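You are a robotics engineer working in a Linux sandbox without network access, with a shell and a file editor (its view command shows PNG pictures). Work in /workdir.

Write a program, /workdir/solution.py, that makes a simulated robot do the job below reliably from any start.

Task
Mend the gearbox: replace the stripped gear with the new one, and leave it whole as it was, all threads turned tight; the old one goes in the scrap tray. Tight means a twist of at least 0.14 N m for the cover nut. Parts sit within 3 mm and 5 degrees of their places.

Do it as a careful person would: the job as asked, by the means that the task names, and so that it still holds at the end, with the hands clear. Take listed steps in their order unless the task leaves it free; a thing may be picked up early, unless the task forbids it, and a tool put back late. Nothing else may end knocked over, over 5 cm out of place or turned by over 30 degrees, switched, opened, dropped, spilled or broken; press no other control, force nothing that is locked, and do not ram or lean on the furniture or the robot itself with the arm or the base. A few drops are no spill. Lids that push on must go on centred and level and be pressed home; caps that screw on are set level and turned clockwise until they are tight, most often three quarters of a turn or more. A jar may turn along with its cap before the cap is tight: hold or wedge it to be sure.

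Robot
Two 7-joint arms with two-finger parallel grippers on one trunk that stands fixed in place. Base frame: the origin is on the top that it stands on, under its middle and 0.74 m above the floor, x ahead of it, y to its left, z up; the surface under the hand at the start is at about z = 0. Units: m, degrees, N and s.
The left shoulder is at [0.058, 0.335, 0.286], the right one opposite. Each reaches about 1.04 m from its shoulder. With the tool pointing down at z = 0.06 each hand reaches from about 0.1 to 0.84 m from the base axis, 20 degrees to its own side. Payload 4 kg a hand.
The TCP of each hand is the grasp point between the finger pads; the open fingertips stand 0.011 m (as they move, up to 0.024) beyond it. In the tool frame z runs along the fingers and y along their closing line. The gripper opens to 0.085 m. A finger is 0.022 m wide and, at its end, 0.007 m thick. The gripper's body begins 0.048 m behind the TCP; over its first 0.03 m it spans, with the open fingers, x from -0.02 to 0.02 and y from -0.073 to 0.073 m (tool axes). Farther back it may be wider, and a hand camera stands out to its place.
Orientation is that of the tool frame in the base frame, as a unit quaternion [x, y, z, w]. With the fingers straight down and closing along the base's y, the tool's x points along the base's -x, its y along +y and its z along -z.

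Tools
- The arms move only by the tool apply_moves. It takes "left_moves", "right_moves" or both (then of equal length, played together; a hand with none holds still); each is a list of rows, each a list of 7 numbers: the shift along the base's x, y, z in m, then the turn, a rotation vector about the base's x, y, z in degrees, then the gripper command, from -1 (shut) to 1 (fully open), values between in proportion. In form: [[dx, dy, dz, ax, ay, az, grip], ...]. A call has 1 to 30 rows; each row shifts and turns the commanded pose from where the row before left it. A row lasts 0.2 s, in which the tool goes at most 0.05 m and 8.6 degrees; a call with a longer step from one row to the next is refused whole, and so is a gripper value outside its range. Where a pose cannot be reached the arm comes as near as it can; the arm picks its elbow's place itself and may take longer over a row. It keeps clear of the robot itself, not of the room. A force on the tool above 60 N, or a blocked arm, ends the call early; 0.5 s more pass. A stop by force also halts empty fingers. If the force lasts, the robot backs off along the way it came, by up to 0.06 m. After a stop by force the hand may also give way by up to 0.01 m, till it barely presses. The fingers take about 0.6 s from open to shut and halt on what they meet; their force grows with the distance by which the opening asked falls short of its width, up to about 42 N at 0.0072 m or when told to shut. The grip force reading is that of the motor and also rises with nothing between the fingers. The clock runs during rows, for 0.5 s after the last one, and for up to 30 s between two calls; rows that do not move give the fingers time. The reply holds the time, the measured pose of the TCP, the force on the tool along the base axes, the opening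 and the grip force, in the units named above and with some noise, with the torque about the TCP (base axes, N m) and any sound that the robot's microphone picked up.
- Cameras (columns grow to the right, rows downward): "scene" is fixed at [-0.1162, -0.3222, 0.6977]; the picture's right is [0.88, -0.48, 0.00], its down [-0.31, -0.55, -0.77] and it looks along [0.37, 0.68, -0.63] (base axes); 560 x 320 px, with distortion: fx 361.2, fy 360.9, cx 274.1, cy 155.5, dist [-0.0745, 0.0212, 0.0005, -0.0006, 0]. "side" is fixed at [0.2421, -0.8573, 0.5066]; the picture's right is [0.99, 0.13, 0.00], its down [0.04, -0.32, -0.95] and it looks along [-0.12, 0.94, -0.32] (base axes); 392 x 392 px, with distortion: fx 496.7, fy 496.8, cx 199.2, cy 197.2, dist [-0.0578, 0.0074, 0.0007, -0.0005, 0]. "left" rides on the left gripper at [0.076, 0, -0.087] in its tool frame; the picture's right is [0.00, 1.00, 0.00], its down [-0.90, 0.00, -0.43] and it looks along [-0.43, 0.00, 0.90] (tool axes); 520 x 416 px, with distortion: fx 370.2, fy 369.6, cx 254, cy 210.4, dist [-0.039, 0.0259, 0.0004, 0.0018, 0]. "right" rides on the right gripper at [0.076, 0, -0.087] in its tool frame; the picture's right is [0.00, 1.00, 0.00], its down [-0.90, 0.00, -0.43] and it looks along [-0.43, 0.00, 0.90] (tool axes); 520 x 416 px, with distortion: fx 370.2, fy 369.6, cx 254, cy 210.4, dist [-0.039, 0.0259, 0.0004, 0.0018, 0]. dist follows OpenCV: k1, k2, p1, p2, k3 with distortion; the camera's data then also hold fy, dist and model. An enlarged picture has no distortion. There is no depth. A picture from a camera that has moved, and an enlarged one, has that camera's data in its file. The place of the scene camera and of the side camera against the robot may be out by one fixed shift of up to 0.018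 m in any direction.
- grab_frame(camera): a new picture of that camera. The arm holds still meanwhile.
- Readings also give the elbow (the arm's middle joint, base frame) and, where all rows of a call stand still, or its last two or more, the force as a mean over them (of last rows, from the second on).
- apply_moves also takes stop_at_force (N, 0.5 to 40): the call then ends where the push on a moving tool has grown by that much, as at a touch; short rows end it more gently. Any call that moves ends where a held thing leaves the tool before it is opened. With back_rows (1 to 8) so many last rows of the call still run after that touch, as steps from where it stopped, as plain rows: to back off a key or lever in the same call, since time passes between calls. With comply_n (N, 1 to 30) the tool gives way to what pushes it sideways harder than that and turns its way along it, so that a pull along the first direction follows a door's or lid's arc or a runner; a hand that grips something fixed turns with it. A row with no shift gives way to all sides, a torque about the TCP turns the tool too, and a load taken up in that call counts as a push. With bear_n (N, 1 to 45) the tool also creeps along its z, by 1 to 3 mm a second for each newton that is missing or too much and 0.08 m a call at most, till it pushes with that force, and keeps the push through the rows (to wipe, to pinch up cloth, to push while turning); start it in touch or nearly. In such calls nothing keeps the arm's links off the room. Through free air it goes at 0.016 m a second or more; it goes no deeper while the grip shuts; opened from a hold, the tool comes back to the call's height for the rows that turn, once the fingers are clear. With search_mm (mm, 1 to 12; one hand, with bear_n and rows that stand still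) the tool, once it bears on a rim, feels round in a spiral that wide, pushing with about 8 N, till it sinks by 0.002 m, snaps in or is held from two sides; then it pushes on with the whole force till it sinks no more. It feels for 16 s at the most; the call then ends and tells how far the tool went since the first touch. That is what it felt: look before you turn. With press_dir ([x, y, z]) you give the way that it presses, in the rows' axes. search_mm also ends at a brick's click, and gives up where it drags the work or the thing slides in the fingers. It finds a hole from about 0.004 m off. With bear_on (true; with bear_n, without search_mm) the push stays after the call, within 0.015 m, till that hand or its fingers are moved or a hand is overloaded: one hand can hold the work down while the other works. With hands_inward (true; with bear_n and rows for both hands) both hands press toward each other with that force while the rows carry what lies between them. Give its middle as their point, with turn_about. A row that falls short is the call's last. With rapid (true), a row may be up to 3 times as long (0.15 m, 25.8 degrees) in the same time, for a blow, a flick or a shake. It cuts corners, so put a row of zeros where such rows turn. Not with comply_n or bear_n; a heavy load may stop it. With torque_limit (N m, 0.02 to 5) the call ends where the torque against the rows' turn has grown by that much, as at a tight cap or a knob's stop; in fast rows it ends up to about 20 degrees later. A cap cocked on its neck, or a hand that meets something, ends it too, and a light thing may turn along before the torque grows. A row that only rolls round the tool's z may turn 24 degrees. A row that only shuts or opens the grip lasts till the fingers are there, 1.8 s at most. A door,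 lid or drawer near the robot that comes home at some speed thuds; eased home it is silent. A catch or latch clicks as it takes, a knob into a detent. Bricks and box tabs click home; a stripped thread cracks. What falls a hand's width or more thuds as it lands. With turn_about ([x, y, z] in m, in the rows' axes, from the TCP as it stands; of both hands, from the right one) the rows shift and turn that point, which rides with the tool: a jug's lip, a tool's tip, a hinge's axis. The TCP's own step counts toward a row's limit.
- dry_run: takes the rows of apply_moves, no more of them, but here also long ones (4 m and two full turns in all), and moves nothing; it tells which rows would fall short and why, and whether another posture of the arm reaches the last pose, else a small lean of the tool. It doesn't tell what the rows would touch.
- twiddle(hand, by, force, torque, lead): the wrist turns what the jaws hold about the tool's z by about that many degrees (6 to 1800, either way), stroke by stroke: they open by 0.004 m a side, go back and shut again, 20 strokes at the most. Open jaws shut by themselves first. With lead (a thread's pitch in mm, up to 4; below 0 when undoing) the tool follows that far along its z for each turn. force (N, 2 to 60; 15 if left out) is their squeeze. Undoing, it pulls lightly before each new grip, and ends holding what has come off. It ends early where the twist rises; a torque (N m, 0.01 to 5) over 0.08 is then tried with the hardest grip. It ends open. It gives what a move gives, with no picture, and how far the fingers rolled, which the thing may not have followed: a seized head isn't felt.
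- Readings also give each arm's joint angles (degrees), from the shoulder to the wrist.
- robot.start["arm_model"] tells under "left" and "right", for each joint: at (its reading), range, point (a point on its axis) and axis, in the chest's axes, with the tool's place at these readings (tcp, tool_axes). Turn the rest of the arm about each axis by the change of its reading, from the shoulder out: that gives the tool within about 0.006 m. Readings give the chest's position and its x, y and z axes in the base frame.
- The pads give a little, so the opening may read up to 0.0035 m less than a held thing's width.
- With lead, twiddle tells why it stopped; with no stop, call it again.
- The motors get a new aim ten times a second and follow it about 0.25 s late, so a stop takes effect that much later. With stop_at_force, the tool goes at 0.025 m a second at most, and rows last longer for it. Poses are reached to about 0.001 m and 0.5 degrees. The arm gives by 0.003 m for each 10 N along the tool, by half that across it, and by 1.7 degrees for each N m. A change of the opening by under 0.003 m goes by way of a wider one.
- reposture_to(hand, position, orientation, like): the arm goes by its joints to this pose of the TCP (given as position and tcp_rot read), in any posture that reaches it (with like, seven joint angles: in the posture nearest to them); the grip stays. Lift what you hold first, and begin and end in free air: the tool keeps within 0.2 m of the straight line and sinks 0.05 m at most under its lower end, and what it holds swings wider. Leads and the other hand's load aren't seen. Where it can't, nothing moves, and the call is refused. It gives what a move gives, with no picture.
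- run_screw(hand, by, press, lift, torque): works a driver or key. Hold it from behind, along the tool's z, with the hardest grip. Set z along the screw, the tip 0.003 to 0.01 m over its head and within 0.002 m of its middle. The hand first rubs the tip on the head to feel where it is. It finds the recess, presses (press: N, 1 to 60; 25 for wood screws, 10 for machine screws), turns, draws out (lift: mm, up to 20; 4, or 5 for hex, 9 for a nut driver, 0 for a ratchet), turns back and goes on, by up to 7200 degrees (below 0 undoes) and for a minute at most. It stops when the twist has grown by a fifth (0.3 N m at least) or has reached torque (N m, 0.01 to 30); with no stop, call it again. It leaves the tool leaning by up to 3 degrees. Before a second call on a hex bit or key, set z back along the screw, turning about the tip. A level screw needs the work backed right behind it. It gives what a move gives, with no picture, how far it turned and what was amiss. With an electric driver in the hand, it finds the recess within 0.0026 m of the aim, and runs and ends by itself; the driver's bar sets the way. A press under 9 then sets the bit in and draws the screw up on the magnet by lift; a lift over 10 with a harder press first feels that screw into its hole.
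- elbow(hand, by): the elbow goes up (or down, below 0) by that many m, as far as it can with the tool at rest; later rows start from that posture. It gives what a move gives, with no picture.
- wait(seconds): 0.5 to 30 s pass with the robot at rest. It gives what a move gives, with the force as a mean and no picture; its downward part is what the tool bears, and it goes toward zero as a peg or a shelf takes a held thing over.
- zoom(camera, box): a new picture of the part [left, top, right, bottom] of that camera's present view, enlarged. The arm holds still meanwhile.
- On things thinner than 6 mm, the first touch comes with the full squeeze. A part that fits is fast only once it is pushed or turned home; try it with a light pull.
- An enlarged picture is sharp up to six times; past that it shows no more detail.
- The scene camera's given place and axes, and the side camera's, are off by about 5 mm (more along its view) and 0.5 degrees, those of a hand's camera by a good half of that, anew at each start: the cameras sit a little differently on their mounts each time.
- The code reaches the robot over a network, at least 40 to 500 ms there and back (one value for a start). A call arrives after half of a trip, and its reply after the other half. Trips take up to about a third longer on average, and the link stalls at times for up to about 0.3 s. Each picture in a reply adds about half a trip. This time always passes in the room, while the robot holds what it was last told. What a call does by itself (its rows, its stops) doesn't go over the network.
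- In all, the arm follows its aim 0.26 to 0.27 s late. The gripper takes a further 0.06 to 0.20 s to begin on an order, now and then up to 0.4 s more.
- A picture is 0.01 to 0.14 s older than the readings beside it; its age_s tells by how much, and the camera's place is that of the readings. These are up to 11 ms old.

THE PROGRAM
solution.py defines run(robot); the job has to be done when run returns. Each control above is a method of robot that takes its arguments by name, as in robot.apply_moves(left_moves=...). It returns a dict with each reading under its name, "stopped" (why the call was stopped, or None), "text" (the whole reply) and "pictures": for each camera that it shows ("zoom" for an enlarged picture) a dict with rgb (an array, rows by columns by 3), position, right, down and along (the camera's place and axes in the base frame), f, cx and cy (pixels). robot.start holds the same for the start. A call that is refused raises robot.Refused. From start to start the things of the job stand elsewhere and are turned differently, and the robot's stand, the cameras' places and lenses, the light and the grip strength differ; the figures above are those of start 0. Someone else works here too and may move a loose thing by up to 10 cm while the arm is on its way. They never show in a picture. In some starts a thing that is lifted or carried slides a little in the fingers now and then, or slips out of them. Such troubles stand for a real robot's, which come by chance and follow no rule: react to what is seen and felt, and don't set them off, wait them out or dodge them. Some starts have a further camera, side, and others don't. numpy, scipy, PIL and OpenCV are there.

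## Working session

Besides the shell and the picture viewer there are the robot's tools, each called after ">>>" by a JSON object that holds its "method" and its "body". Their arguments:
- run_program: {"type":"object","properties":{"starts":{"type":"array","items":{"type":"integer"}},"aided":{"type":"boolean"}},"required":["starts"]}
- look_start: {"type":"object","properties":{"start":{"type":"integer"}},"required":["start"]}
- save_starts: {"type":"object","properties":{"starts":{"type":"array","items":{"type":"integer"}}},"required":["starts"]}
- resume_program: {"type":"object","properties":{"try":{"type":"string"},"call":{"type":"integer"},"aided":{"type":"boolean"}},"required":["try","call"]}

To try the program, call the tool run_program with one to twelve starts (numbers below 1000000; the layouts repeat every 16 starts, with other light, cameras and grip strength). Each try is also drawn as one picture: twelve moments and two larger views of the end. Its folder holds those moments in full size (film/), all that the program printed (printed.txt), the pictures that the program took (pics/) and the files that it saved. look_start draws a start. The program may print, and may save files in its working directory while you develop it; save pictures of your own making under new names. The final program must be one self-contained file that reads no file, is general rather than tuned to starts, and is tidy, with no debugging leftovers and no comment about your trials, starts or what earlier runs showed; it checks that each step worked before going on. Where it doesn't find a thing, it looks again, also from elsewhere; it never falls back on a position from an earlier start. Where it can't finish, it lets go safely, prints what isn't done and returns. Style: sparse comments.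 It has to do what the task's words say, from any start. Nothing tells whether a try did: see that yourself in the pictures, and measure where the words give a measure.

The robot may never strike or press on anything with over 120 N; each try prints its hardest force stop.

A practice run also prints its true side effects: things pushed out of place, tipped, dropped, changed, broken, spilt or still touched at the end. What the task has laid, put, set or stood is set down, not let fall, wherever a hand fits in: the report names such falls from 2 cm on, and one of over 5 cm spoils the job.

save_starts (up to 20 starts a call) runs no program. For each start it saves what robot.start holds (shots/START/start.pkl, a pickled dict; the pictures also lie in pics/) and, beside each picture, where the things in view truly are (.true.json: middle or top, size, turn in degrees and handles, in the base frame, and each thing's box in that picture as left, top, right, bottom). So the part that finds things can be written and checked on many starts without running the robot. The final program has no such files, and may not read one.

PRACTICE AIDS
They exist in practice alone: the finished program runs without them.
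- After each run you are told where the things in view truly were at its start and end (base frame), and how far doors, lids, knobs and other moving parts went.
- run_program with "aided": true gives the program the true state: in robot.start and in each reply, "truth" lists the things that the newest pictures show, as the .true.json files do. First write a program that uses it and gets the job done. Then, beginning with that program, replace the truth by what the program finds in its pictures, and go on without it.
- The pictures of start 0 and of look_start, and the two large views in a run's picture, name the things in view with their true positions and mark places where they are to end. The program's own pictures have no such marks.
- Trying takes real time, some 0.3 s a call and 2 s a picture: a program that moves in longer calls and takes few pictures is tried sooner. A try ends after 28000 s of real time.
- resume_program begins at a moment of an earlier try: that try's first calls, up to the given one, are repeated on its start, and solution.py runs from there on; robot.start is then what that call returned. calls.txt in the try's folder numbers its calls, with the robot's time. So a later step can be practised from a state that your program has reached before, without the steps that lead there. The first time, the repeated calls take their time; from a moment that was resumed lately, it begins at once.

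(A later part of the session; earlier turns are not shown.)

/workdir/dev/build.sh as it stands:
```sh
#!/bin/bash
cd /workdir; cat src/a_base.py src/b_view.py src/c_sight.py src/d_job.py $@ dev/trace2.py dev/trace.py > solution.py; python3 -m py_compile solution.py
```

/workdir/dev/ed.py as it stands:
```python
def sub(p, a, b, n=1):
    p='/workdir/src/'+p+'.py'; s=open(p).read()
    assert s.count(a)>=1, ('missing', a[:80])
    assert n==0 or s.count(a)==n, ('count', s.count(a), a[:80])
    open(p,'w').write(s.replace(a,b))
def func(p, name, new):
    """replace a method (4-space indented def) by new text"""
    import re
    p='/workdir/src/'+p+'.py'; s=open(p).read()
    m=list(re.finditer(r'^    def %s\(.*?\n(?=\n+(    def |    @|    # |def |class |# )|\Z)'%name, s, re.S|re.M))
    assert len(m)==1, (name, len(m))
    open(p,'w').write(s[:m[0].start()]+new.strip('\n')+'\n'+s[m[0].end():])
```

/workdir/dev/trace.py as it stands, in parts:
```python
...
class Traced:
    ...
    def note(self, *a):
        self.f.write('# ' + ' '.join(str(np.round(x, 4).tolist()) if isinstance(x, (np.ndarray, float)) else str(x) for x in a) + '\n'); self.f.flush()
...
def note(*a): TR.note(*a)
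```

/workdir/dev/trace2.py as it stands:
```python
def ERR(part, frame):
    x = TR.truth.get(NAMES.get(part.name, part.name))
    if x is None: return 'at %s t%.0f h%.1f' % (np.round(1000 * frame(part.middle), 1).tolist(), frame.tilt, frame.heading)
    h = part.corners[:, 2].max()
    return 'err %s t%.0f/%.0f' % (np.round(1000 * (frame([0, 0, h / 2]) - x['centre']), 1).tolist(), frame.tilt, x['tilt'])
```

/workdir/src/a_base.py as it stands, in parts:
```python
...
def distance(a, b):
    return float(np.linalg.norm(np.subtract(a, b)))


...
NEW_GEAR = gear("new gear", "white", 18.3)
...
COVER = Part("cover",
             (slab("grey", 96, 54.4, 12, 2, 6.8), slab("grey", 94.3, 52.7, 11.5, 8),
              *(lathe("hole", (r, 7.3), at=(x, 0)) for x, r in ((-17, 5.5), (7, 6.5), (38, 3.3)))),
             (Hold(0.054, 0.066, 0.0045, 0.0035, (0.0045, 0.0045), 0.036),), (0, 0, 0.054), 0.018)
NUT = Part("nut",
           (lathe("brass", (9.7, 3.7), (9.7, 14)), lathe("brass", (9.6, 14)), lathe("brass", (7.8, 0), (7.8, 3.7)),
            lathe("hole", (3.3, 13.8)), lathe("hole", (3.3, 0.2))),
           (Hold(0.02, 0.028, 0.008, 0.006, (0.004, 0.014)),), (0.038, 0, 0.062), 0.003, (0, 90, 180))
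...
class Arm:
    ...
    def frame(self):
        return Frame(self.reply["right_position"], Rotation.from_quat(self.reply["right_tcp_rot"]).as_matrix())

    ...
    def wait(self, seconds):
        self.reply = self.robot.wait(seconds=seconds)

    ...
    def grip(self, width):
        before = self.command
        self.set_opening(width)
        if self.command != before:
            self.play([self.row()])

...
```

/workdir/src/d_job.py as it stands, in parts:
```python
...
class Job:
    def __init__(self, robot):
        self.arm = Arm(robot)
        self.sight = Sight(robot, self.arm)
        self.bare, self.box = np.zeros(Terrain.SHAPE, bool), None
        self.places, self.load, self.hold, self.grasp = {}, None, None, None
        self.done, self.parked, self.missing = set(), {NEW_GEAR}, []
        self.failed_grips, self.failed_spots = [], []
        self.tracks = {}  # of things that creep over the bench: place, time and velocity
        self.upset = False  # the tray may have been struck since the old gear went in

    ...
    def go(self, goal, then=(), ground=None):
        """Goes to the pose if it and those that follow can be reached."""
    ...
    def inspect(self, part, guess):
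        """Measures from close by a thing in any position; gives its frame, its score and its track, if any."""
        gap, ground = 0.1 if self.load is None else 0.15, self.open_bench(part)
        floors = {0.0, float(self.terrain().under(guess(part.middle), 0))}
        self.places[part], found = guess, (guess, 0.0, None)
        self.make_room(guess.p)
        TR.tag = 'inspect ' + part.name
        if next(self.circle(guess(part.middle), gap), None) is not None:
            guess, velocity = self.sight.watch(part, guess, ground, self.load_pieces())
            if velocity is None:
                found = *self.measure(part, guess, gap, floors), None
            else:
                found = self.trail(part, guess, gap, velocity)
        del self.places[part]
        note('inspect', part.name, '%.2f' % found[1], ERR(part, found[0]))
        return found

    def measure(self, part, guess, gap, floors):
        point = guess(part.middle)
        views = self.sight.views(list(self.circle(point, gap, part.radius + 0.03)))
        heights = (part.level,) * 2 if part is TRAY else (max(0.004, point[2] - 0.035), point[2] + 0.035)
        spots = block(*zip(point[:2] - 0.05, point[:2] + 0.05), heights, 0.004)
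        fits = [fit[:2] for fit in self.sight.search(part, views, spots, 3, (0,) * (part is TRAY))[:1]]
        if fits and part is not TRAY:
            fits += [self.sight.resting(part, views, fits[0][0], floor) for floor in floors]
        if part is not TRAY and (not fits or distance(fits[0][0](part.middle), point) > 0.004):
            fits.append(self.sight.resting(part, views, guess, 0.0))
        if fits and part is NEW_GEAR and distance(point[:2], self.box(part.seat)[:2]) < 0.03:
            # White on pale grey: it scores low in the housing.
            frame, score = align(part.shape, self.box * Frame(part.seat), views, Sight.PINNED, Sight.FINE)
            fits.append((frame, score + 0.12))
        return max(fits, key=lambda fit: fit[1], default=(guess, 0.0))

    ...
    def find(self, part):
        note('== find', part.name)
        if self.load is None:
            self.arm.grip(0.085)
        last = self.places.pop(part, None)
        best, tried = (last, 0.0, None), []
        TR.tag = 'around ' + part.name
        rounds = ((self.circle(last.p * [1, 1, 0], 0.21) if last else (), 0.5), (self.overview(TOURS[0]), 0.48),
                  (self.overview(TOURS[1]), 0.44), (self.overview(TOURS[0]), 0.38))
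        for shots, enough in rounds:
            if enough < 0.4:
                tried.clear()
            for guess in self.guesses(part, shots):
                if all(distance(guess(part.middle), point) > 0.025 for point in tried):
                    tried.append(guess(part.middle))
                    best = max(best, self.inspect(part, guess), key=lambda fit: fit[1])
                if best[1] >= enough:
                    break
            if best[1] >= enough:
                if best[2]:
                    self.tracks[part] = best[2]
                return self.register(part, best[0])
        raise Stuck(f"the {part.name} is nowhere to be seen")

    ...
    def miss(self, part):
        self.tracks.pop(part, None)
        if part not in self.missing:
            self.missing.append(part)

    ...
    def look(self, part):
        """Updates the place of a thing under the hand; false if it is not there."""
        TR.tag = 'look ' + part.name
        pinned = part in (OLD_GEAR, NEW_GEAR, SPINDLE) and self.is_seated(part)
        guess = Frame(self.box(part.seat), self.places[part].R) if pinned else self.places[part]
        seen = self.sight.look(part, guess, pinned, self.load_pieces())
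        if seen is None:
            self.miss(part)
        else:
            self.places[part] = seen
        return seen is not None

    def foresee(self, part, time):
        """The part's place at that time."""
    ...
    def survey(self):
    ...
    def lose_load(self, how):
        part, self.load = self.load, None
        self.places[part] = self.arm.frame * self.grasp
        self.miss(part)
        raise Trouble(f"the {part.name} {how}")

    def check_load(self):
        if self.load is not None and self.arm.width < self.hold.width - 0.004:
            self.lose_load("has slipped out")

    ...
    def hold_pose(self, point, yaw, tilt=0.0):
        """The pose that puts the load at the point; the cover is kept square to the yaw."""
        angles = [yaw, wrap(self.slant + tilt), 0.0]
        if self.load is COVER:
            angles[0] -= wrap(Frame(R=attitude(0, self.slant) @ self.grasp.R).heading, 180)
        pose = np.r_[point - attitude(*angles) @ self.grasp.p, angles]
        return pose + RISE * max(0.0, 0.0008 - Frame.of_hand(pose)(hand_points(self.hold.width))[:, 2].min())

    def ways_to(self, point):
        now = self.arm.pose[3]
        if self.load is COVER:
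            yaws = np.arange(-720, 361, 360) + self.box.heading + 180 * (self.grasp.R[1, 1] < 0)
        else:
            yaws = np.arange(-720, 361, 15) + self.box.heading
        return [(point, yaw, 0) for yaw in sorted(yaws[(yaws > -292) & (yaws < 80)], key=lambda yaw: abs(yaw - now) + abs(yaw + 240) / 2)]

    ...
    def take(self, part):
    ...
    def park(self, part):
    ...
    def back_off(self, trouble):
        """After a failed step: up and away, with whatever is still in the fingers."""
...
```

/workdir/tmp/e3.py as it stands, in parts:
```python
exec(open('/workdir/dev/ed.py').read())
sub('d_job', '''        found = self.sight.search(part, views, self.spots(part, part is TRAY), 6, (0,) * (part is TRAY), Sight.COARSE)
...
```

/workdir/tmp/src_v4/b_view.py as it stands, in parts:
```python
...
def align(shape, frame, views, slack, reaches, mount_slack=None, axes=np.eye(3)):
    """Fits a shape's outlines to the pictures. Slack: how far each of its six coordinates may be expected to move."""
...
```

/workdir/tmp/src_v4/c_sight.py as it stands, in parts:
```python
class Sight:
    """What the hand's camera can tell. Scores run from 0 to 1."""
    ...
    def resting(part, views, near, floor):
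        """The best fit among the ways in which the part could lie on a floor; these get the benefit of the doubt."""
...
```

```bash
cd /workdir; cat > tmp/e1.py <<'EOF'
exec(open('/workdir/dev/ed.py').read())
sub('d_job','''        self.failed_grips, self.failed_spots = [], []
''','''        self.failed_grips, self.failed_spots = [], []
        self.first_views, self.first_places = [], {}
''')
sub('d_job','''        del self.places[part]
        note('inspect', part.name, '%.2f' % found[1], ERR(part, found[0]))
        return found
''','''        del self.places[part]
        note('inspect', part.name, '%.2f' % found[1], ERR(part, found[0]), 'printed' * self.is_printed(part, *found[:2]))
        return (guess, 0.0, None) if self.is_printed(part, *found[:2]) else found

    def is_printed(self, part, frame, score):
        """What was there while the part was still elsewhere is only a likeness, as on the leaflet."""
        homes = self.first_places.get(part, frame), self.box
        return (all(distance(home.p[:2], frame.p[:2]) > part.radius + 0.04 for home in homes)
                and align(part.shape, frame, self.first_views, [0.002] * 3 + [0.02] * 3, (0.003, 0.002))[1] > 0.4 * score)
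''')
sub('d_job','''            else:
                self.miss(part)

    # Picking up
''','''            else:
                self.miss(part)
        self.first_views, self.first_places = views, dict(self.places)

    # Picking up
''')
sub('d_job','''            fits.append(self.sight.resting(part, views, guess, 0.0))
        if fits and part is NEW_GEAR''','''            fits.append(self.sight.resting(part, views, guess, 0.0))
        if part is COVER:
            fits.append(align(part.shape, guess, views, [0.01] * 3 + [0.3] * 3, Sight.FINE))
        if fits and part is NEW_GEAR''')
sub('d_job','''                if all(distance(guess(part.middle), point) > 0.025 for point in tried):
                    tried.append(guess(part.middle))
''','''                if all(distance(guess(part.middle), other(part.middle)) > 0.025 or abs(guess.tilt - other.tilt) * part.radius > 1.1
                       for other in tried):
                    tried.append(guess)
''')
EOF
python3 tmp/e1.py; cat > dev/x8.py <<'EOF'

def work(self):
    self.survey(); arm = self.arm
    rng = np.random.default_rng(int(1e4 * TR.start['right_position'][0] + 1e5 * TR.start['left_position'][0]) + 13)
    for k in range(5):
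        t0 = arm.time; troubles = []; dropped = False; state = ''
        for _ in range(9):
            try:
                self.check_load()
                if self.missing: self.find(self.missing[0]); continue
                if NUT not in self.parked: self.park(NUT); continue
                self.take(COVER)
                if abs(self.slant) > 27: self.park(COVER); continue
                if dropped: break
                off = np.array([rng.uniform(-0.022, 0.022), rng.uniform(-0.04, 0.04), 0.09 + rng.uniform(0.002, 0.012)])
                way = self.ways_to(self.box.p + off)[0]
                pose = self.hold_pose(way[0], way[1] + rng.choice([0, 0, rng.uniform(-5, 25)]))
                if not self.go(pose): print('no go'); continue
                arm.grip(0.062); arm.wait(1); arm.grip(0.07); dropped = True
                c = TR.truth['cover']; state = '%s y%d t%d' % (np.round(1000 * (np.array(c['centre']) - self.box.p)).astype(int), c['yaw'], c['tilt'])
                note('DROP', state); self.lose_load('is dropped')
            except Trouble as trouble:
                note('TROUBLE', trouble); troubles.append(str(trouble)[4:]); self.back_off(trouble)
            except Stuck as trouble:
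                troubles.append('STUCK'); dropped = False; break
        if not dropped or self.load is not COVER:
            print(state, 'FAILED', troubles[1:]); return
        print(state, 'ok %.0f s' % (arm.time - t0), troubles[1:])
Job.work = work
EOF
dev/build.sh dev/x8.py
```

```text
(no output)
```

>>> {"method": "run_program", "body": {"starts": [79,64,66,69,72,74], "aided": true}}

```text
start 79: the program ran to its end; ended at 340 s after 328 calls; force stops 0; side effects: none; picture: runs/052_start79/film.png
truly, at the start (base frame, m): new gear middle [0.06, 0.141, 0.024], turned 34.0 degrees; clutch spindle middle [0.16, 0.173, 0.057], turned -90.0 degrees; gear cover middle [0.16, 0.19, 0.058], turned -90.0 degrees; cover nut middle [0.16, 0.228, 0.069], turned -90.0 degrees; stripped gear middle [0.16, 0.197, 0.046], turned -90.0 degrees; scrap tray top [0.13, 0.023, 0.004], turned -67.0 degrees; gearbox leaflet middle [0.362, 0.169, 0.133], turned -96.0 degrees; gear block middle [0.17, 0.335, 0.009], turned -90.0 degrees; former cheek middle [0.213, -0.192, 0.02], turned -88.0 degrees; scrap tray middle [0.13, 0.023, 0.013], turned -67.0 degrees; coil former leaflet middle [0.384, -0.36, 0.133], turned -90.0 degrees
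truly, at the end (base frame, m): new gear middle [0.046, 0.129, 0.02], turned -11.0 degrees; clutch spindle middle [0.16, 0.172, 0.057], turned -90.0 degrees; gear cover middle [0.221, -0.08, 0.004], turned -30.0 degrees; cover nut middle [0.2, 0.101, 0.007], turned 64.0 degrees; stripped gear middle [0.16, 0.197, 0.046], turned -90.0 degrees; scrap tray top [0.13, 0.023, 0.004], turned -67.0 degrees; former cheek middle [0.213, -0.192, 0.02], turned -88.0 degrees; scrap tray middle [0.13, 0.023, 0.013], turned -67.0 degrees; former cheek middle [0.125, -0.192, 0.02], turned -90.0 degrees; cheek rest middle [0.125, -0.192, 0.009], turned -90.0 degrees; former cheek middle [0.037, -0.192, 0.02], turned -92.0 degrees; gearbox leaflet middle [0.362, 0.169, 0.133], turned -96.0 degrees; coil former leaflet middle [0.384, -0.36, 0.133], turned -90.0 degrees; narrow wedge block middle [0.065, 0.985, 0.009], turned -90.0 degrees
[-86 -19   5] y-65 t2 ok 252 s []
no go
no go
no go
no go
no go
no go
no go
no go
no go
 FAILED []
The gearbox is mended.
sim 340 s, real 630 s, 328 calls

start 64: the program ran to its end; ended at 432 s after 232 calls; force stops 0; side effects: sg cover is still touched; picture: runs/052_start64/film.png
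truly, at the start (base frame, m): new gear middle [0.262, 0.419, 0.024], turned -95.0 degrees; clutch spindle middle [0.16, 0.173, 0.057], turned -90.0 degrees; gear cover middle [0.16, 0.19, 0.058], turned -90.0 degrees; cover nut middle [0.16, 0.228, 0.069], turned -90.0 degrees; stripped gear middle [0.16, 0.197, 0.046], turned -90.0 degrees; scrap tray top [0.177, 0.039, 0.004], turned -106.0 degrees; gearbox leaflet middle [0.391, 0.153, 0.133], turned -90.0 degrees; scrap tray middle [0.177, 0.039, 0.013], turned -106.0 degrees; former cheek middle [0.213, -0.192, 0.02], turned -88.0 degrees; coil former leaflet middle [0.384, -0.36, 0.133], turned -90.0 degrees; former cheek middle [0.125, -0.192, 0.02], turned -90.0 degrees; cheek rest middle [0.125, -0.192, 0.009], turned -90.0 degrees
truly, at the end (base frame, m): new gear middle [0.262, 0.419, 0.024], turned -95.0 degrees; clutch spindle middle [0.16, 0.173, 0.057], turned -90.0 degrees; gear cover middle [0.116, 0.277, 0.027], turned 76.0 degrees; cover nut middle [0.081, 0.12, 0.007], turned 33.0 degrees; stripped gear middle [0.16, 0.197, 0.046], turned -90.0 degrees; scrap tray top [0.177, 0.039, 0.004], turned -106.0 degrees; gear block middle [0.17, 0.335, 0.009], turned -90.0 degrees; gearbox leaflet middle [0.391, 0.153, 0.133], turned -90.0 degrees; scrap tray middle [0.177, 0.039, 0.013], turned -106.0 degrees
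Not finished: can't multiply sequence by non-int of type 'numpy.bool'. Not in place: stripped gear, new gear, spindle, cover, nut.
sim 432 s, real 707 s, 232 calls

start 66: the program ran to its end; ended at 859 s after 947 calls; force stops 0; side effects: none; picture: runs/052_start66/film.png
truly, at the start (base frame, m): new gear middle [0.241, 0.186, 0.024], turned 70.0 degrees; clutch spindle middle [0.16, 0.173, 0.057], turned -90.0 degrees; gear cover middle [0.16, 0.19, 0.058], turned -90.0 degrees; cover nut middle [0.16, 0.228, 0.069], turned -90.0 degrees; stripped gear middle [0.16, 0.197, 0.046], turned -90.0 degrees; scrap tray top [0.044, 0.172, 0.004], turned -12.0 degrees; gearbox leaflet middle [0.391, 0.178, 0.133], turned -90.0 degrees; former cheek middle [0.213, -0.192, 0.02], turned -88.0 degrees; gear block middle [0.17, 0.335, 0.009], turned -90.0 degrees
truly, at the end (base frame, m): new gear middle [0.241, 0.186, 0.024], turned 70.0 degrees; clutch spindle middle [0.16, 0.173, 0.057], turned -90.0 degrees; gear cover middle [0.102, 0.276, 0.01], turned -81.0 degrees; cover nut middle [0.158, 0.071, 0.007], turned 34.0 degrees; stripped gear middle [0.16, 0.197, 0.046], turned -91.0 degrees; scrap tray top [0.044, 0.172, 0.004], turned -12.0 degrees; gearbox leaflet middle [0.391, 0.178, 0.133], turned -90.0 degrees; scrap tray middle [0.044, 0.172, 0.013], turned -12.0 degrees; gear block middle [0.17, 0.335, 0.009], turned -90.0 degrees; former cheek middle [0.213, -0.192, 0.02], turned -88.0 degrees; former cheek middle [0.125, -0.192, 0.02], turned -90.0 degrees; cheek rest middle [0.125, -0.192, 0.009], turned -90.0 degrees
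[ 52 -71  10] y-137 t14 ok 322 s ['cover had to be drawn into the open']
[-58  86  10] y-81 t13 FAILED ['cover is out of reach', 'cover is out of reach', 'cover is out of reach', 'cover is out of reach']
The gearbox is mended.
sim 859 s, real 1852 s, 947 calls

start 69: the program ran to its end; ended at 586 s after 459 calls; force stops 0; side effects: none; picture: runs/052_start69/film.png
truly, at the start (base frame, m): new gear middle [0.229, 0.102, 0.024], turned -15.0 degrees; clutch spindle middle [0.16, 0.223, 0.057], turned -90.0 degrees; gear cover middle [0.16, 0.24, 0.058], turned -90.0 degrees; cover nut middle [0.16, 0.278, 0.069], turned -90.0 degrees; stripped gear middle [0.16, 0.247, 0.046], turned -90.0 degrees; scrap tray top [0.071, 0.169, 0.004], turned -8.0 degrees; gearbox leaflet middle [0.385, 0.264, 0.133], turned -88.0 degrees; former cheek middle [0.213, -0.142, 0.02], turned -88.0 degrees; gear block middle [0.17, 0.385, 0.009], turned -90.0 degrees; coil former leaflet middle [0.384, -0.31, 0.133], turned -90.0 degrees
truly, at the end (base frame, m): new gear middle [0.229, 0.102, 0.024], turned -15.0 degrees; clutch spindle middle [0.16, 0.223, 0.057], turned -90.0 degrees; gear cover middle [0.067, 0.236, 0.02], turned -80.0 degrees; cover nut middle [0.16, 0.11, 0.007], turned -117.0 degrees; stripped gear middle [0.16, 0.247, 0.046], turned -90.0 degrees; scrap tray top [0.068, 0.166, 0.004], turned -7.0 degrees; scrap tray middle [0.068, 0.166, 0.013], turned -7.0 degrees; gear block middle [0.17, 0.385, 0.009], turned -90.0 degrees; gearbox leaflet middle [0.385, 0.264, 0.133], turned -88.0 degrees; former cheek middle [0.125, -0.142, 0.02], turned -90.0 degrees; former cheek middle [0.037, -0.142, 0.02], turned -92.0 degrees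; cheek rest middle [0.125, -0.142, 0.009], turned -90.0 degrees; former cheek middle [0.213, -0.142, 0.02], turned -88.0 degrees
Not finished: can't multiply sequence by non-int of type 'numpy.bool'. Not in place: stripped gear, new gear, spindle, cover, nut.
sim 586 s, real 919 s, 459 calls

start 72: the program ran to its end; ended at 777 s after 409 calls; force stops 0; side effects: none; picture: runs/052_start72/film.png
truly, at the start (base frame, m): new gear middle [0.242, 0.301, 0.024], turned -83.0 degrees; clutch spindle middle [0.16, 0.173, 0.057], turned -90.0 degrees; gear cover middle [0.16, 0.19, 0.058], turned -90.0 degrees; cover nut middle [0.16, 0.228, 0.069], turned -90.0 degrees; stripped gear middle [0.16, 0.197, 0.046], turned -90.0 degrees; scrap tray top [0.175, 0.06, 0.004], turned 11.0 degrees; gearbox leaflet middle [0.384, 0.19, 0.133], turned -90.0 degrees; scrap tray middle [0.175, 0.06, 0.013], turned 11.0 degrees; gear block middle [0.17, 0.335, 0.009], turned -90.0 degrees
truly, at the end (base frame, m): new gear middle [0.25, 0.429, 0.014], turned 98.0 degrees; clutch spindle middle [0.16, 0.173, 0.057], turned -90.0 degrees; gear cover middle [0.242, 0.197, 0.004], turned -91.0 degrees; cover nut middle [0.06, 0.131, 0.007], turned 56.0 degrees; stripped gear middle [0.16, 0.197, 0.046], turned -90.0 degrees; scrap tray top [0.175, 0.06, 0.004], turned 11.0 degrees; gearbox leaflet middle [0.384, 0.19, 0.133], turned -90.0 degrees; scrap tray middle [0.175, 0.06, 0.013], turned 11.0 degrees; gear block middle [0.17, 0.335, 0.009], turned -90.0 degrees; former cheek middle [0.213, -0.192, 0.02], turned -88.0 degrees
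[-137   52    4] y-99 t180 ok 436 s ['cover had to be drawn into the open']
[95 57  4] y-90 t0 FAILED ['cover had to be drawn into the open', 'cover had to be drawn into the open', 'cover had to be drawn into the open', 'cover had to be drawn into the open']
The gearbox is mended.
sim 776 s, real 1108 s, 409 calls

start 74: the program ran to its end; ended at 940 s after 746 calls; force stops 0; side effects: none; picture: runs/052_start74/film.png
truly, at the start (base frame, m): new gear middle [0.064, 0.218, 0.024], turned -33.0 degrees; clutch spindle middle [0.16, 0.173, 0.057], turned -90.0 degrees; gear cover middle [0.16, 0.19, 0.058], turned -90.0 degrees; cover nut middle [0.16, 0.228, 0.069], turned -90.0 degrees; stripped gear middle [0.16, 0.197, 0.046], turned -90.0 degrees; scrap tray top [0.126, 0.012, 0.004], turned -117.0 degrees; gearbox leaflet middle [0.356, 0.119, 0.133], turned -91.0 degrees; gear block middle [0.17, 0.335, 0.009], turned -90.0 degrees; scrap tray middle [0.126, 0.012, 0.013], turned -117.0 degrees
truly, at the end (base frame, m): new gear middle [0.007, 0.256, 0.014], turned -34.0 degrees; clutch spindle middle [0.16, 0.173, 0.057], turned -90.0 degrees; gear cover middle [0.093, 0.215, 0.004], turned -83.0 degrees; cover nut middle [0.061, 0.131, 0.007], turned 55.0 degrees; stripped gear middle [0.16, 0.197, 0.046], turned -92.0 degrees; scrap tray top [0.126, 0.012, 0.004], turned -117.0 degrees; gear block middle [0.165, 0.35, 0.009], turned -70.0 degrees; scrap tray middle [0.126, 0.012, 0.013], turned -117.0 degrees; gearbox leaflet middle [0.356, 0.119, 0.133], turned -91.0 degrees; narrow wedge block middle [0.065, 0.985, 0.009], turned -90.0 degrees
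[54 61 11] y131 t15 ok 305 s ['cover had to be drawn into the open']
[ 60 -48  10] y-114 t14 ok 169 s ['cover had to be drawn into the open', 'cover had to be drawn into the open']
[-97  41   4] y-124 t180 ok 76 s []
[-87  28   4] y-112 t180 ok 89 s []
[-66  38   4] y-83 t180 FAILED ['cover is out of reach', 'cover is out of reach', 'cover is out of reach', 'cover had to be drawn into the open']
The gearbox is mended.
sim 940 s, real 1526 s, 746 calls
```

```bash
cd /workdir && ls src dev && wc -l src/*.py && grep -n "is_printed" src/*.py && cat dev/build.sh dev/final.py
```

```text
dev:
base.py
build.sh
col1.py
creep.py
e1.py
e10.py
e11.py
e12.py
e13.py
e14.py
e15.py
e16.py
e17.py
e18.py
e19.py
e2.py
e20.py
e21.py
e22.py
e3.py
e4.py
e5.py
e6.py
e7.py
e8.py
e9.py
ed.py
final.py
job0.py
last.py
lg.sh
lg2.sh
lib0.py
mk.sh
mkres.py
mont.py
motion0.py
off.py
off2.py
pk.py
pv.py
s1.py
shapes.py
sight_aided.py
st.py
t1.py
t10.py
t11.py
t12.py
t13.py
t14.py
t15.py
t16.py
t17.py
t18.py
t18.sh
t19.py
t2.py
t20.py
t21.py
t22.py
t23.py
t24.py
t25.py
t26.py
t27.py
t28.py
t3.py
t4.py
t5.py
t6.py
t7.py
t8.py
t9.py
trace.py
trace2.py
view.py
x1.py
x2.py
x3.py
x4.py
x5.py
x6.py
x7.py
x8.py

src:
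a_base.py
b_view.py
c_sight.py
d_job.py
  449 src/a_base.py
  236 src/b_view.py
  146 src/c_sight.py
 1005 src/d_job.py
 1836 total
src/d_job.py:191:        note('inspect', part.name, '%.2f' % found[1], ERR(part, found[0]), 'printed' * self.is_printed(part, *found[:2]))
src/d_job.py:192:        return (guess, 0.0, None) if self.is_printed(part, *found[:2]) else found
src/d_job.py:194:    def is_printed(self, part, frame, score):
#!/bin/bash
cd /workdir; cat src/a_base.py src/b_view.py src/c_sight.py src/d_job.py $@ dev/trace2.py dev/trace.py > solution.py; python3 -m py_compile solution.py
import re, subprocess
src=''.join(open('/workdir/src/%s.py'%n).read() for n in ('a_base','b_view','c_sight','d_job'))
src=re.sub(r'; note\(.*\)\n','\n',src)
src=re.sub(r'^ *(note\(|TR\.tag = ).*\n','',src,flags=re.M)
assert 'note(' not in src and 'TR.' not in src and 'ERR' not in src
open('/workdir/solution.py','w').write(src)
compile(src,'solution.py','exec'); print(len(src.split('\n')),'lines')
```

```bash
cd /workdir && cat src/a_base.py
```

```text
"""Mends the gearbox with the right arm, guided by the camera on its hand."""
import math
from contextlib import suppress
from copy import copy
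from dataclasses import dataclass, replace
from functools import cached_property
from itertools import islice, product

import cv2
import numpy as np
from scipy.spatial import ConvexHull
from scipy.spatial.transform import Rotation

UP = np.array([0.0, 0.0, 1.0])
RISE = np.array([0.0, 0.0, 1.0, 0.0, 0.0, 0.0])
DOWN = np.diag([-1.0, 1.0, -1.0])


class Trouble(Exception):
    """A step has failed and may be tried again."""


class NoWay(Trouble):
    """The hand cannot get where it is wanted."""


class Stuck(Exception):
    """The job cannot go on."""


# Geometry

def turn(vector):
    return Rotation.from_rotvec(vector, degrees=True).as_matrix()


def attitude(yaw, lean=0.0, roll=0.0):
    """The tool's axes. A positive lean raises the camera's side; roll tips the closing line."""
    return turn([0, 0, yaw]) @ DOWN @ turn([roll, 0, 0]) @ turn([0, lean, 0])


def wrap(angle, period=360.0):
    return (angle + period / 2) % period - period / 2


def bearing(y, x):
    return math.degrees(math.atan2(y, x))


def distance(a, b):
    return float(np.linalg.norm(np.subtract(a, b)))


class Frame:
    def __init__(self, p=(0, 0, 0), R=None):
        self.p = np.array(p, float)
        self.R = np.eye(3) if R is None else np.array(R, float)

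    @classmethod
    def upright(cls, p, heading=0.0):
        return cls(p, turn([0, 0, heading]))

    @classmethod
    def of_hand(cls, pose):
        return cls(pose[:3], attitude(*pose[3:]))

    @classmethod
    def of_camera(cls, picture):
        return cls(picture["position"], np.array([picture[axis] for axis in ("right", "down", "along")]).T)

    def __call__(self, points):
        return np.asarray(points, float) @ self.R.T + self.p

    def __mul__(self, other):
        return Frame(self(other.p), self.R @ other.R)

    def inverse(self):
        return Frame(-self.p @ self.R, self.R.T)

    def nudged(self, step, axes):
        """Shifted (m) along the given axes and turned (radians) about them."""
        return Frame(self.p + axes @ step[:3], Rotation.from_rotvec(axes @ step[3:]).as_matrix() @ self.R)

    @property
    def heading(self):
        return bearing(-self.R[0, 1], self.R[1, 1])

    @property
    def tilt(self):
        return math.degrees(math.acos(np.clip(self.R[2, 2], -1, 1)))


def block(x, y, z, step=0.005):
    axes = [np.linspace(a, b, math.ceil(abs(b - a) / step) + 1) for a, b in (x, y, z)]
    return np.stack(np.meshgrid(*axes), -1).reshape(-1, 3)


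def ring(radius, z, count=24):
    a = np.arange(count) * 2 * np.pi / count
    return np.stack([radius * np.cos(a), radius * np.sin(a), np.full(count, z)], 1)


def disc(radius):
    return cv2.getStructuringElement(cv2.MORPH_ELLIPSE, (2 * radius + 1,) * 2)


# Models of the things and of the hand

@dataclass(frozen=True, eq=False)
class Solid:
    """A convex piece of a thing, in one colour."""
    colour: str
    corners: np.ndarray


@dataclass(frozen=True)
class Hold:
    """A way to grip a part."""
    width: float
    opening: float
    contact: float  # height on the part
    depth: float  # of the fingertips beyond that
    span: tuple  # the heights between which the pads can bear
    leeway: float = 0.0  # and how far along the part's length, either way


@dataclass(frozen=True, eq=False)
class Part:
    name: str
    shape: tuple
    holds: tuple = ()
    seat: tuple = (0, 0, 0)  # in the gearbox's axes
    entry: float = 0.0  # how far it is guided into its seat
    rests: tuple = (0,)  # tilts at which it lies still

    @cached_property
    def corners(self):
        return np.vstack([solid.corners for solid in self.shape])

    @cached_property
    def bodies(self):
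        """The solids, without the flat marks on their faces."""
        return [solid for solid in self.shape if np.ptp(solid.corners[:, 2]) > 0]

    @cached_property
    def middle(self):
        return (self.corners.min(0) + self.corners.max(0)) / 2

    @cached_property
    def level(self):
        """The height of the first solid, by which the thing is sought."""
        return float(self.shape[0].corners[:, 2].mean())

    @cached_property
    def radius(self):
        return float(np.linalg.norm(self.corners - self.middle, axis=1).max())

    @cached_property
    def points(self):
        main = self.shape[0].corners
        inner = block(*zip(0.75 * main.min(0)[:2], 0.75 * main.max(0)[:2]), (main[:, 2].min(),) * 2, 0.009)
        return np.vstack([self.corners[::2], inner])


def lathe(colour, *profile, at=(0, 0)):
    """A round solid from (radius, height) pairs in mm."""
    return Solid(colour, np.vstack([ring(r, z) + [*at, 0] for r, z in profile]) / 1000)


def slab(colour, length, width, corner, *heights):
    """A plate with round corners, in mm."""
    arc = ring(corner, 0, 16) @ turn([0, 0, 11.25])
    outline = arc + np.sign(arc) * [length / 2 - corner, width / 2 - corner, 0]
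    return Solid(colour, np.vstack([outline + z * UP for z in heights]) / 1000)


def gear(name, colour, radius):
    shape = (lathe(colour, (radius, 13), (radius, 17.5)), lathe(colour, (5.9, 17.5), (5.9, 47), (4.9, 48)),
             lathe(colour, (4.9, 48)), lathe("steel", (2.5, 0), (2.5, 13)))
    holds = (Hold(0.012, 0.022, 0.039, 0.009, (0.019, 0.047)), Hold(radius / 500, 0.045, 0.0153, 0.007, (0.013, 0.0175)))
    return Part(name, shape, holds, (0.007, 0, 0.022), 0.012, (0, 37, 112))


OLD_GEAR = gear("stripped gear", "brown", 17.7)
NEW_GEAR = gear("new gear", "white", 18.3)
SPINDLE = Part("spindle",
               (lathe("blue", (5, 42), (5, 57.3), (3.5, 59)), lathe("blue", (3.5, 59)), lathe("white", (5, 22), (5, 42)),
                lathe("dark", (13.8, 17), (13.8, 22)), lathe("white", (6.7, 7), (6.7, 17)), lathe("steel", (2, 0), (2, 7))),
               (Hold(0.01, 0.021, 0.048, 0.011, (0.023, 0.057)), Hold(0.0276, 0.036, 0.0195, 0.007, (0.017, 0.022))),
               (-0.017, 0, 0.027), 0.007, (0, 104))
COVER = Part("cover",
             (slab("grey", 96, 54.4, 12, 2, 6.8), slab("grey", 94.3, 52.7, 11.5, 8),
              *(lathe("hole", (r, 7.3), at=(x, 0)) for x, r in ((-17, 5.5), (7, 6.5), (38, 3.3)))),
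             (Hold(0.054, 0.066, 0.0045, 0.0035, (0.0045, 0.0045), 0.036),), (0, 0, 0.054), 0.018)
NUT = Part("nut",
           (lathe("brass", (9.7, 3.7), (9.7, 14)), lathe("brass", (9.6, 14)), lathe("brass", (7.8, 0), (7.8, 3.7)),
            lathe("hole", (3.3, 13.8)), lathe("hole", (3.3, 0.2))),
           (Hold(0.02, 0.028, 0.008, 0.006, (0.004, 0.014)),), (0.038, 0, 0.062), 0.003, (0, 90, 180))
TRAY = Part("scrap tray", (slab("red", 100, 85, 10, 3, 25),))
GEARBOX = Part("gearbox", tuple(Solid(solid.colour, solid.corners + part.seat)
                                for part in (SPINDLE, NUT, COVER) for solid in part.shape[:2]))
TRAY_SIZE, TRAY_HOLLOW, TRAY_FLOOR, TRAY_RIM = (0.1, 0.085), (0.084, 0.069), 0.004, 0.025
BASE_SIZE, HOUSING_SIZE, HOUSING_RIM = (0.137, 0.062), (0.094, 0.052), 0.054
STUD_TOP, PITCH = 0.071, 0.001
NUT_OFFSET = 0.002  # from the middle of the pads; it keeps the wrist off the left arm's column
HAND_CAMERA = (0.0763, 0.0, -0.0864)
AHEAD = 0.48  # the arm stays short of the wall behind the bench
LEAST_BEND = 0.08  # a straighter wrist flips over and swings the elbow about


def tip_reach(width):
    return float(np.interp(width, [0.02, 0.03, 0.04, 0.054, 0.07, 0.085],
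                           [0.0243, 0.0237, 0.0224, 0.0201, 0.0164, 0.0112]))


def hand_points(width):
    tip, half = tip_reach(width), width / 2
    side = np.vstack([block((-0.011, 0.011), (half, half + 0.007), (tip - 0.006, tip), 0.006),
                      block((-0.011, 0.011), (half, half + 0.014), (tip - 0.035, tip - 0.011), 0.012),
                      block((-0.02, 0.02), (half, half + 0.03), (tip - 0.055, tip - 0.042), 0.014),
                      block((-0.02, 0.02), (0.0, 0.064 + 0.1 * width), (-0.08, -0.05), 0.016)])
    camera = [block((0.03, 0.1), (-0.025, 0.025), (-0.12, -0.08), 0.025),
              block((0.03, 0.085), (-0.048, 0.048), (-0.17, -0.14), 0.03)]
    wrist = [ring(0.047, -z, 16) for z in np.arange(0.08, 0.37, 0.04)]
    return np.vstack([side, side * [1, -1, 1]] + camera + wrist)


def finger_pieces(width):
    tip, half = tip_reach(width), width / 2
    boxes = (((-0.011, 0.011), (half - 0.001, half + 0.009), (tip - 0.04, tip + 0.0005)),
             ((-0.012, 0.012), (half + 0.003, half + 0.018), (tip - 0.05, tip - 0.01)),
             ((-0.021, 0.021), (half + 0.004, half + 0.04), (tip - 0.065, tip - 0.04)))
    pieces = [block(*box, 1.0) for box in boxes]
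    return pieces + [piece * [1, -1, 1] for piece in pieces]


class Terrain:
    """Heights of all that stands on the bench."""
    CELL, LOW, SHAPE = 0.002, np.array([-0.16, -0.3]), (330, 480)
    XY = LOW + CELL * np.stack(np.indices(SHAPE), -1)
    TALLEST = 0.27

    def __init__(self, bare):
        """Where the bench has not been seen, something is taken to rise steeply, and to go on rising towards the back."""
        _, labels, patches, _ = cv2.connectedComponentsWithStats(np.uint8(bare))
        unknown = cv2.morphologyEx(np.uint8(~bare | (patches[labels, cv2.CC_STAT_AREA] < 1500)), cv2.MORPH_OPEN, disc(2))
        depth = np.minimum(cv2.distanceTransform(unknown, cv2.DIST_L2, 5), 500)
        back = self.SHAPE[0] - 40
        behind = np.arange(self.SHAPE[0])[:, None] - back + np.argmin(unknown[back::-1], 0)
        behind = cv2.dilate(np.float32(behind * unknown), np.ones((1, 11), np.uint8))
        self.height = np.float32(np.minimum(0.016 * unknown + 2 * self.CELL * np.maximum(depth, behind), self.TALLEST))
        self.grown = {}

    @classmethod
    def inside(cls, frame, size):
        return (np.abs((cls.XY - frame.p[:2]) @ turn([0, 0, frame.heading])[:2, :2]) <= np.array(size) / 2).all(-1)

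    @classmethod
    def within(cls, centre, radius):
        return np.linalg.norm(cls.XY - centre[:2], axis=-1) <= radius

    def add(self, cells, top):
        self.height[cells] = np.maximum(self.height[cells], top)
        self.grown = {}

    def add_solid(self, corners):
        cells = ((self.XY >= corners[:, :2].min(0)) & (self.XY <= corners[:, :2].max(0))).all(-1)
        planes = ConvexHull(np.vstack([corners, corners * [1, 1, 0] - UP])).equations
        beyond = self.XY[cells] @ planes[:, :2].T + planes[:, 3]
        roof = planes[:, 2] > 0.01
        walls = np.abs(planes[:, 2]) <= 0.01
        self.add(cells, (-beyond[:, roof] / planes[roof, 2]).min(1) * (beyond[:, walls] <= 0).all(1))

    def under(self, points, margin):
        """The height of all that stands within the margin of each point."""
        radius = round(margin / self.CELL)
        if radius not in self.grown:
            self.grown[radius] = cv2.dilate(self.height, disc(radius))
        index = np.clip(np.rint((points[..., :2] - self.LOW) / self.CELL).astype(int), 0, np.array(self.SHAPE) - 1)
        return self.grown[radius][index[..., 0], index[..., 1]]

    def gap(self, points, margin):
        return (points[..., 2] - self.under(points, margin)).min(-1)


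# Motion

class Arm:
    """The right arm. A pose is x, y, z, yaw, lean and roll; the yaw counts on past half a turn."""

    def __init__(self, robot):
        self.robot, self.reply, self.command = robot, robot.start, 1.0
        self.left_model = robot.start["arm_model"]["left"]
        self.left_base = np.array(self.left_model["point"][0][:2])
        model = robot.start["arm_model"]["right"]
        shoulder, elbow, wrist = np.array(model["point"])[[1, 3, 5]]
        self.shoulder, self.wrist = shoulder + robot.start["chest position"], -distance(wrist, model["tcp"]) * UP
        self.upper_arm, self.forearm = distance(shoulder, elbow), distance(elbow, wrist)

    @property
    def frame(self):
        return Frame(self.reply["right_position"], Rotation.from_quat(self.reply["right_tcp_rot"]).as_matrix())

    @property
    def pose(self):
        return self.pose_of(self.frame)

    @property
    def width(self):
        return self.reply["right_grip_width"]

    @property
    def time(self):
        return self.reply["time_s"]

    @property
    def stopped(self):
        return bool(self.reply["stopped"])

    def pose_of(self, frame):
        wrist, R = self.reply["right_joint angles"][6] - 100.0, frame.R
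        return np.r_[frame.p, wrist + wrap(frame.heading - wrist), bearing(R[2, 0], -R[2, 2]),
                     bearing(-R[2, 1], math.hypot(R[0, 1], R[1, 1]))]

    def row(self, shift=(0, 0, 0), twist=0.0):
        return [*shift, 0, 0, twist, self.command]

    def stroke(self, angle, rise, step=12):
        """Rows that turn the hand about the nut between its pads."""
        shares = np.linspace(0, 1, max(1, math.ceil(abs(angle) / step)) + 1)
        path = [turn([0, 0, angle * share]) @ self.frame.R[:, 0] * NUT_OFFSET + rise * share * UP for share in shares]
        return [self.row(shift, angle * shares[1]) for shift in np.diff(path, axis=0)]

    def play(self, rows, **options):
        """Plays the rows; false if a stop or the arm's reach cut them short."""
        rows = np.array(rows, float).tolist()
        for k in range(0, len(rows), 30):
            self.reply = self.robot.apply_moves(right_moves=rows[k:k + 30], **options)
            if self.stopped or "out of reach" in self.reply["text"]:
                return False
        return True

    def wait(self, seconds):
        self.reply = self.robot.wait(seconds=seconds)

    def set_opening(self, width):
        self.command = float(np.clip(width / 0.0425 - 1, -1, 1))

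    def grip(self, width):
        before = self.command
        self.set_opening(width)
        if self.command != before:
            self.play([self.row()])

    def rows_through(self, poses, step, angle=8.0):
        rows, last = [], self.pose
        for pose in poses:
            change = np.asarray(pose, float) - last
            if rows and np.abs(change).max() < 1e-6:
                continue
            turning = math.hypot(change[3], change[4]) + abs(change[5])
            n = max(1, math.ceil(max(np.linalg.norm(change[:3]) / step, turning / angle)))
            turns = [attitude(*(last + change * k / n)[3:]) for k in range(n + 1)]
            rows += [[*(change[:3] / n), *Rotation.from_matrix(b @ a.T).as_rotvec(degrees=True), self.command]
                     for a, b in zip(turns, turns[1:])]
            last = last + change
        return rows

    def follow(self, poses, step=0.03, **options):
        return self.play(self.rows_through(poses, step), **options)

    def travel(self, poses, step):
        """Follows the poses through free air. The elbow tends to drift towards the wall, and is lifted again."""
        rows = self.rows_through(poses, step)
        while rows:
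            before = self.reply["right_elbow"][0]
            count = max(2, int((AHEAD - 0.05 - before) / 0.02))
            if not self.play(rows[:count]):
                return False
            rows = rows[count:]
            if abs(self.reply["right_elbow"][0] - 0.1) > 0.11:
                self.reply = self.robot.elbow(hand="right", by=0.3)
                if self.reply["right_elbow"][0] > max(before, AHEAD - 0.12):
                    return False
        return True

    def shift(self, by, step=0.01, **options):
        n = max(1, math.ceil(np.linalg.norm(by) / step))
        return self.play([self.row(np.array(by) / n)] * n, **options)

    def settle(self, pose, tolerance=0.0007):
        for _ in range(4):
            error = pose[:3] - self.frame.p
            if np.linalg.norm(error * [1, 1, 0.6]) < tolerance:
                return
            self.shift(0.8 * error)

    def bend(self, hand, shifts=0.0):
        """The sine of the wrist's angle with the elbow raised, or -1 beyond the arm's length."""
        line = hand(self.wrist) + shifts - self.shoulder
        length, across = np.linalg.norm(line, axis=-1), np.cross(np.cross(line, UP), line)
        angle = np.arccos(np.clip((self.forearm ** 2 + length ** 2 - self.upper_arm ** 2) / (2 * self.forearm * length), -1, 1))
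        tool = hand.R[:, 2]
        sine = -np.sin(angle) * (line @ tool) / length - np.cos(angle) * (across @ tool) / np.linalg.norm(across, axis=-1)
        return np.where(length < self.upper_arm + self.forearm - 0.008, sine, -1.0)

    def may_reach(self, pose, points=np.zeros((1, 3))):
        """A quick test: the arm can take the pose, and the points on the hand miss the wall and the left arm's column."""
        hand = Frame.of_hand(pose)
        return bool(self.bend(hand) > LEAST_BEND and hand(points)[:, 0].max() < AHEAD
                    and np.linalg.norm(hand(points)[:, :2] - self.left_base, axis=1).min() > 0.046)

    def reaches(self, poses):
        if not all(self.may_reach(pose) for pose in poses[1:]):
            return False
        for coarse in (1, 1.5, 2, 3, 5, 10):
            rows = np.array(self.rows_through(poses, 0.03 * coarse, 8.0 * coarse), float).tolist()
            if len(rows) <= 30:
                break
        try:
            return "fall short" not in self.robot.dry_run(right_moves=rows)["text"]
        except self.robot.Refused:
            return False

    def reposture(self, hand, tool, joints):
        try:
            self.reply = self.robot.reposture_to(hand=hand, position=tool.p.tolist(), like=joints,
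                                                 orientation=Rotation.from_matrix(tool.R).as_quat().tolist())
        except self.robot.Refused:
            return False
        return True

    def left_turns(self, target):
        """The steps in which the left arm turns till it points away from the target."""
        away, hand = self.left_base - target[:2], self.reply["left_position"][:2] - self.left_base
        now, goal = bearing(hand[1], hand[0]), np.clip(bearing(away[1], away[0]) % 360, 85, 170)
        change = wrap(goal - now)
        return goal - np.linspace(change, 0, math.ceil(abs(change) / 45) + 1)[1:] if abs(change) > 12 else []

    def left_away(self, target):
        model = self.left_model
        for angle in self.left_turns(target):
            joints = [-float(angle), 15, 0, 80, 0, 85, -90]
            tool = Frame(self.reply["chest position"])
            for at, point, axis, value in zip(model["at"], model["point"], model["axis"], joints):
                Q = turn(np.array(axis) / np.linalg.norm(axis) * (value - at))
                tool = tool * Frame(point - Q @ point, Q)
            if not self.reposture("left", tool * Frame(model["tcp"], np.array(model["tool_axes"]).T), joints):
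                return
```

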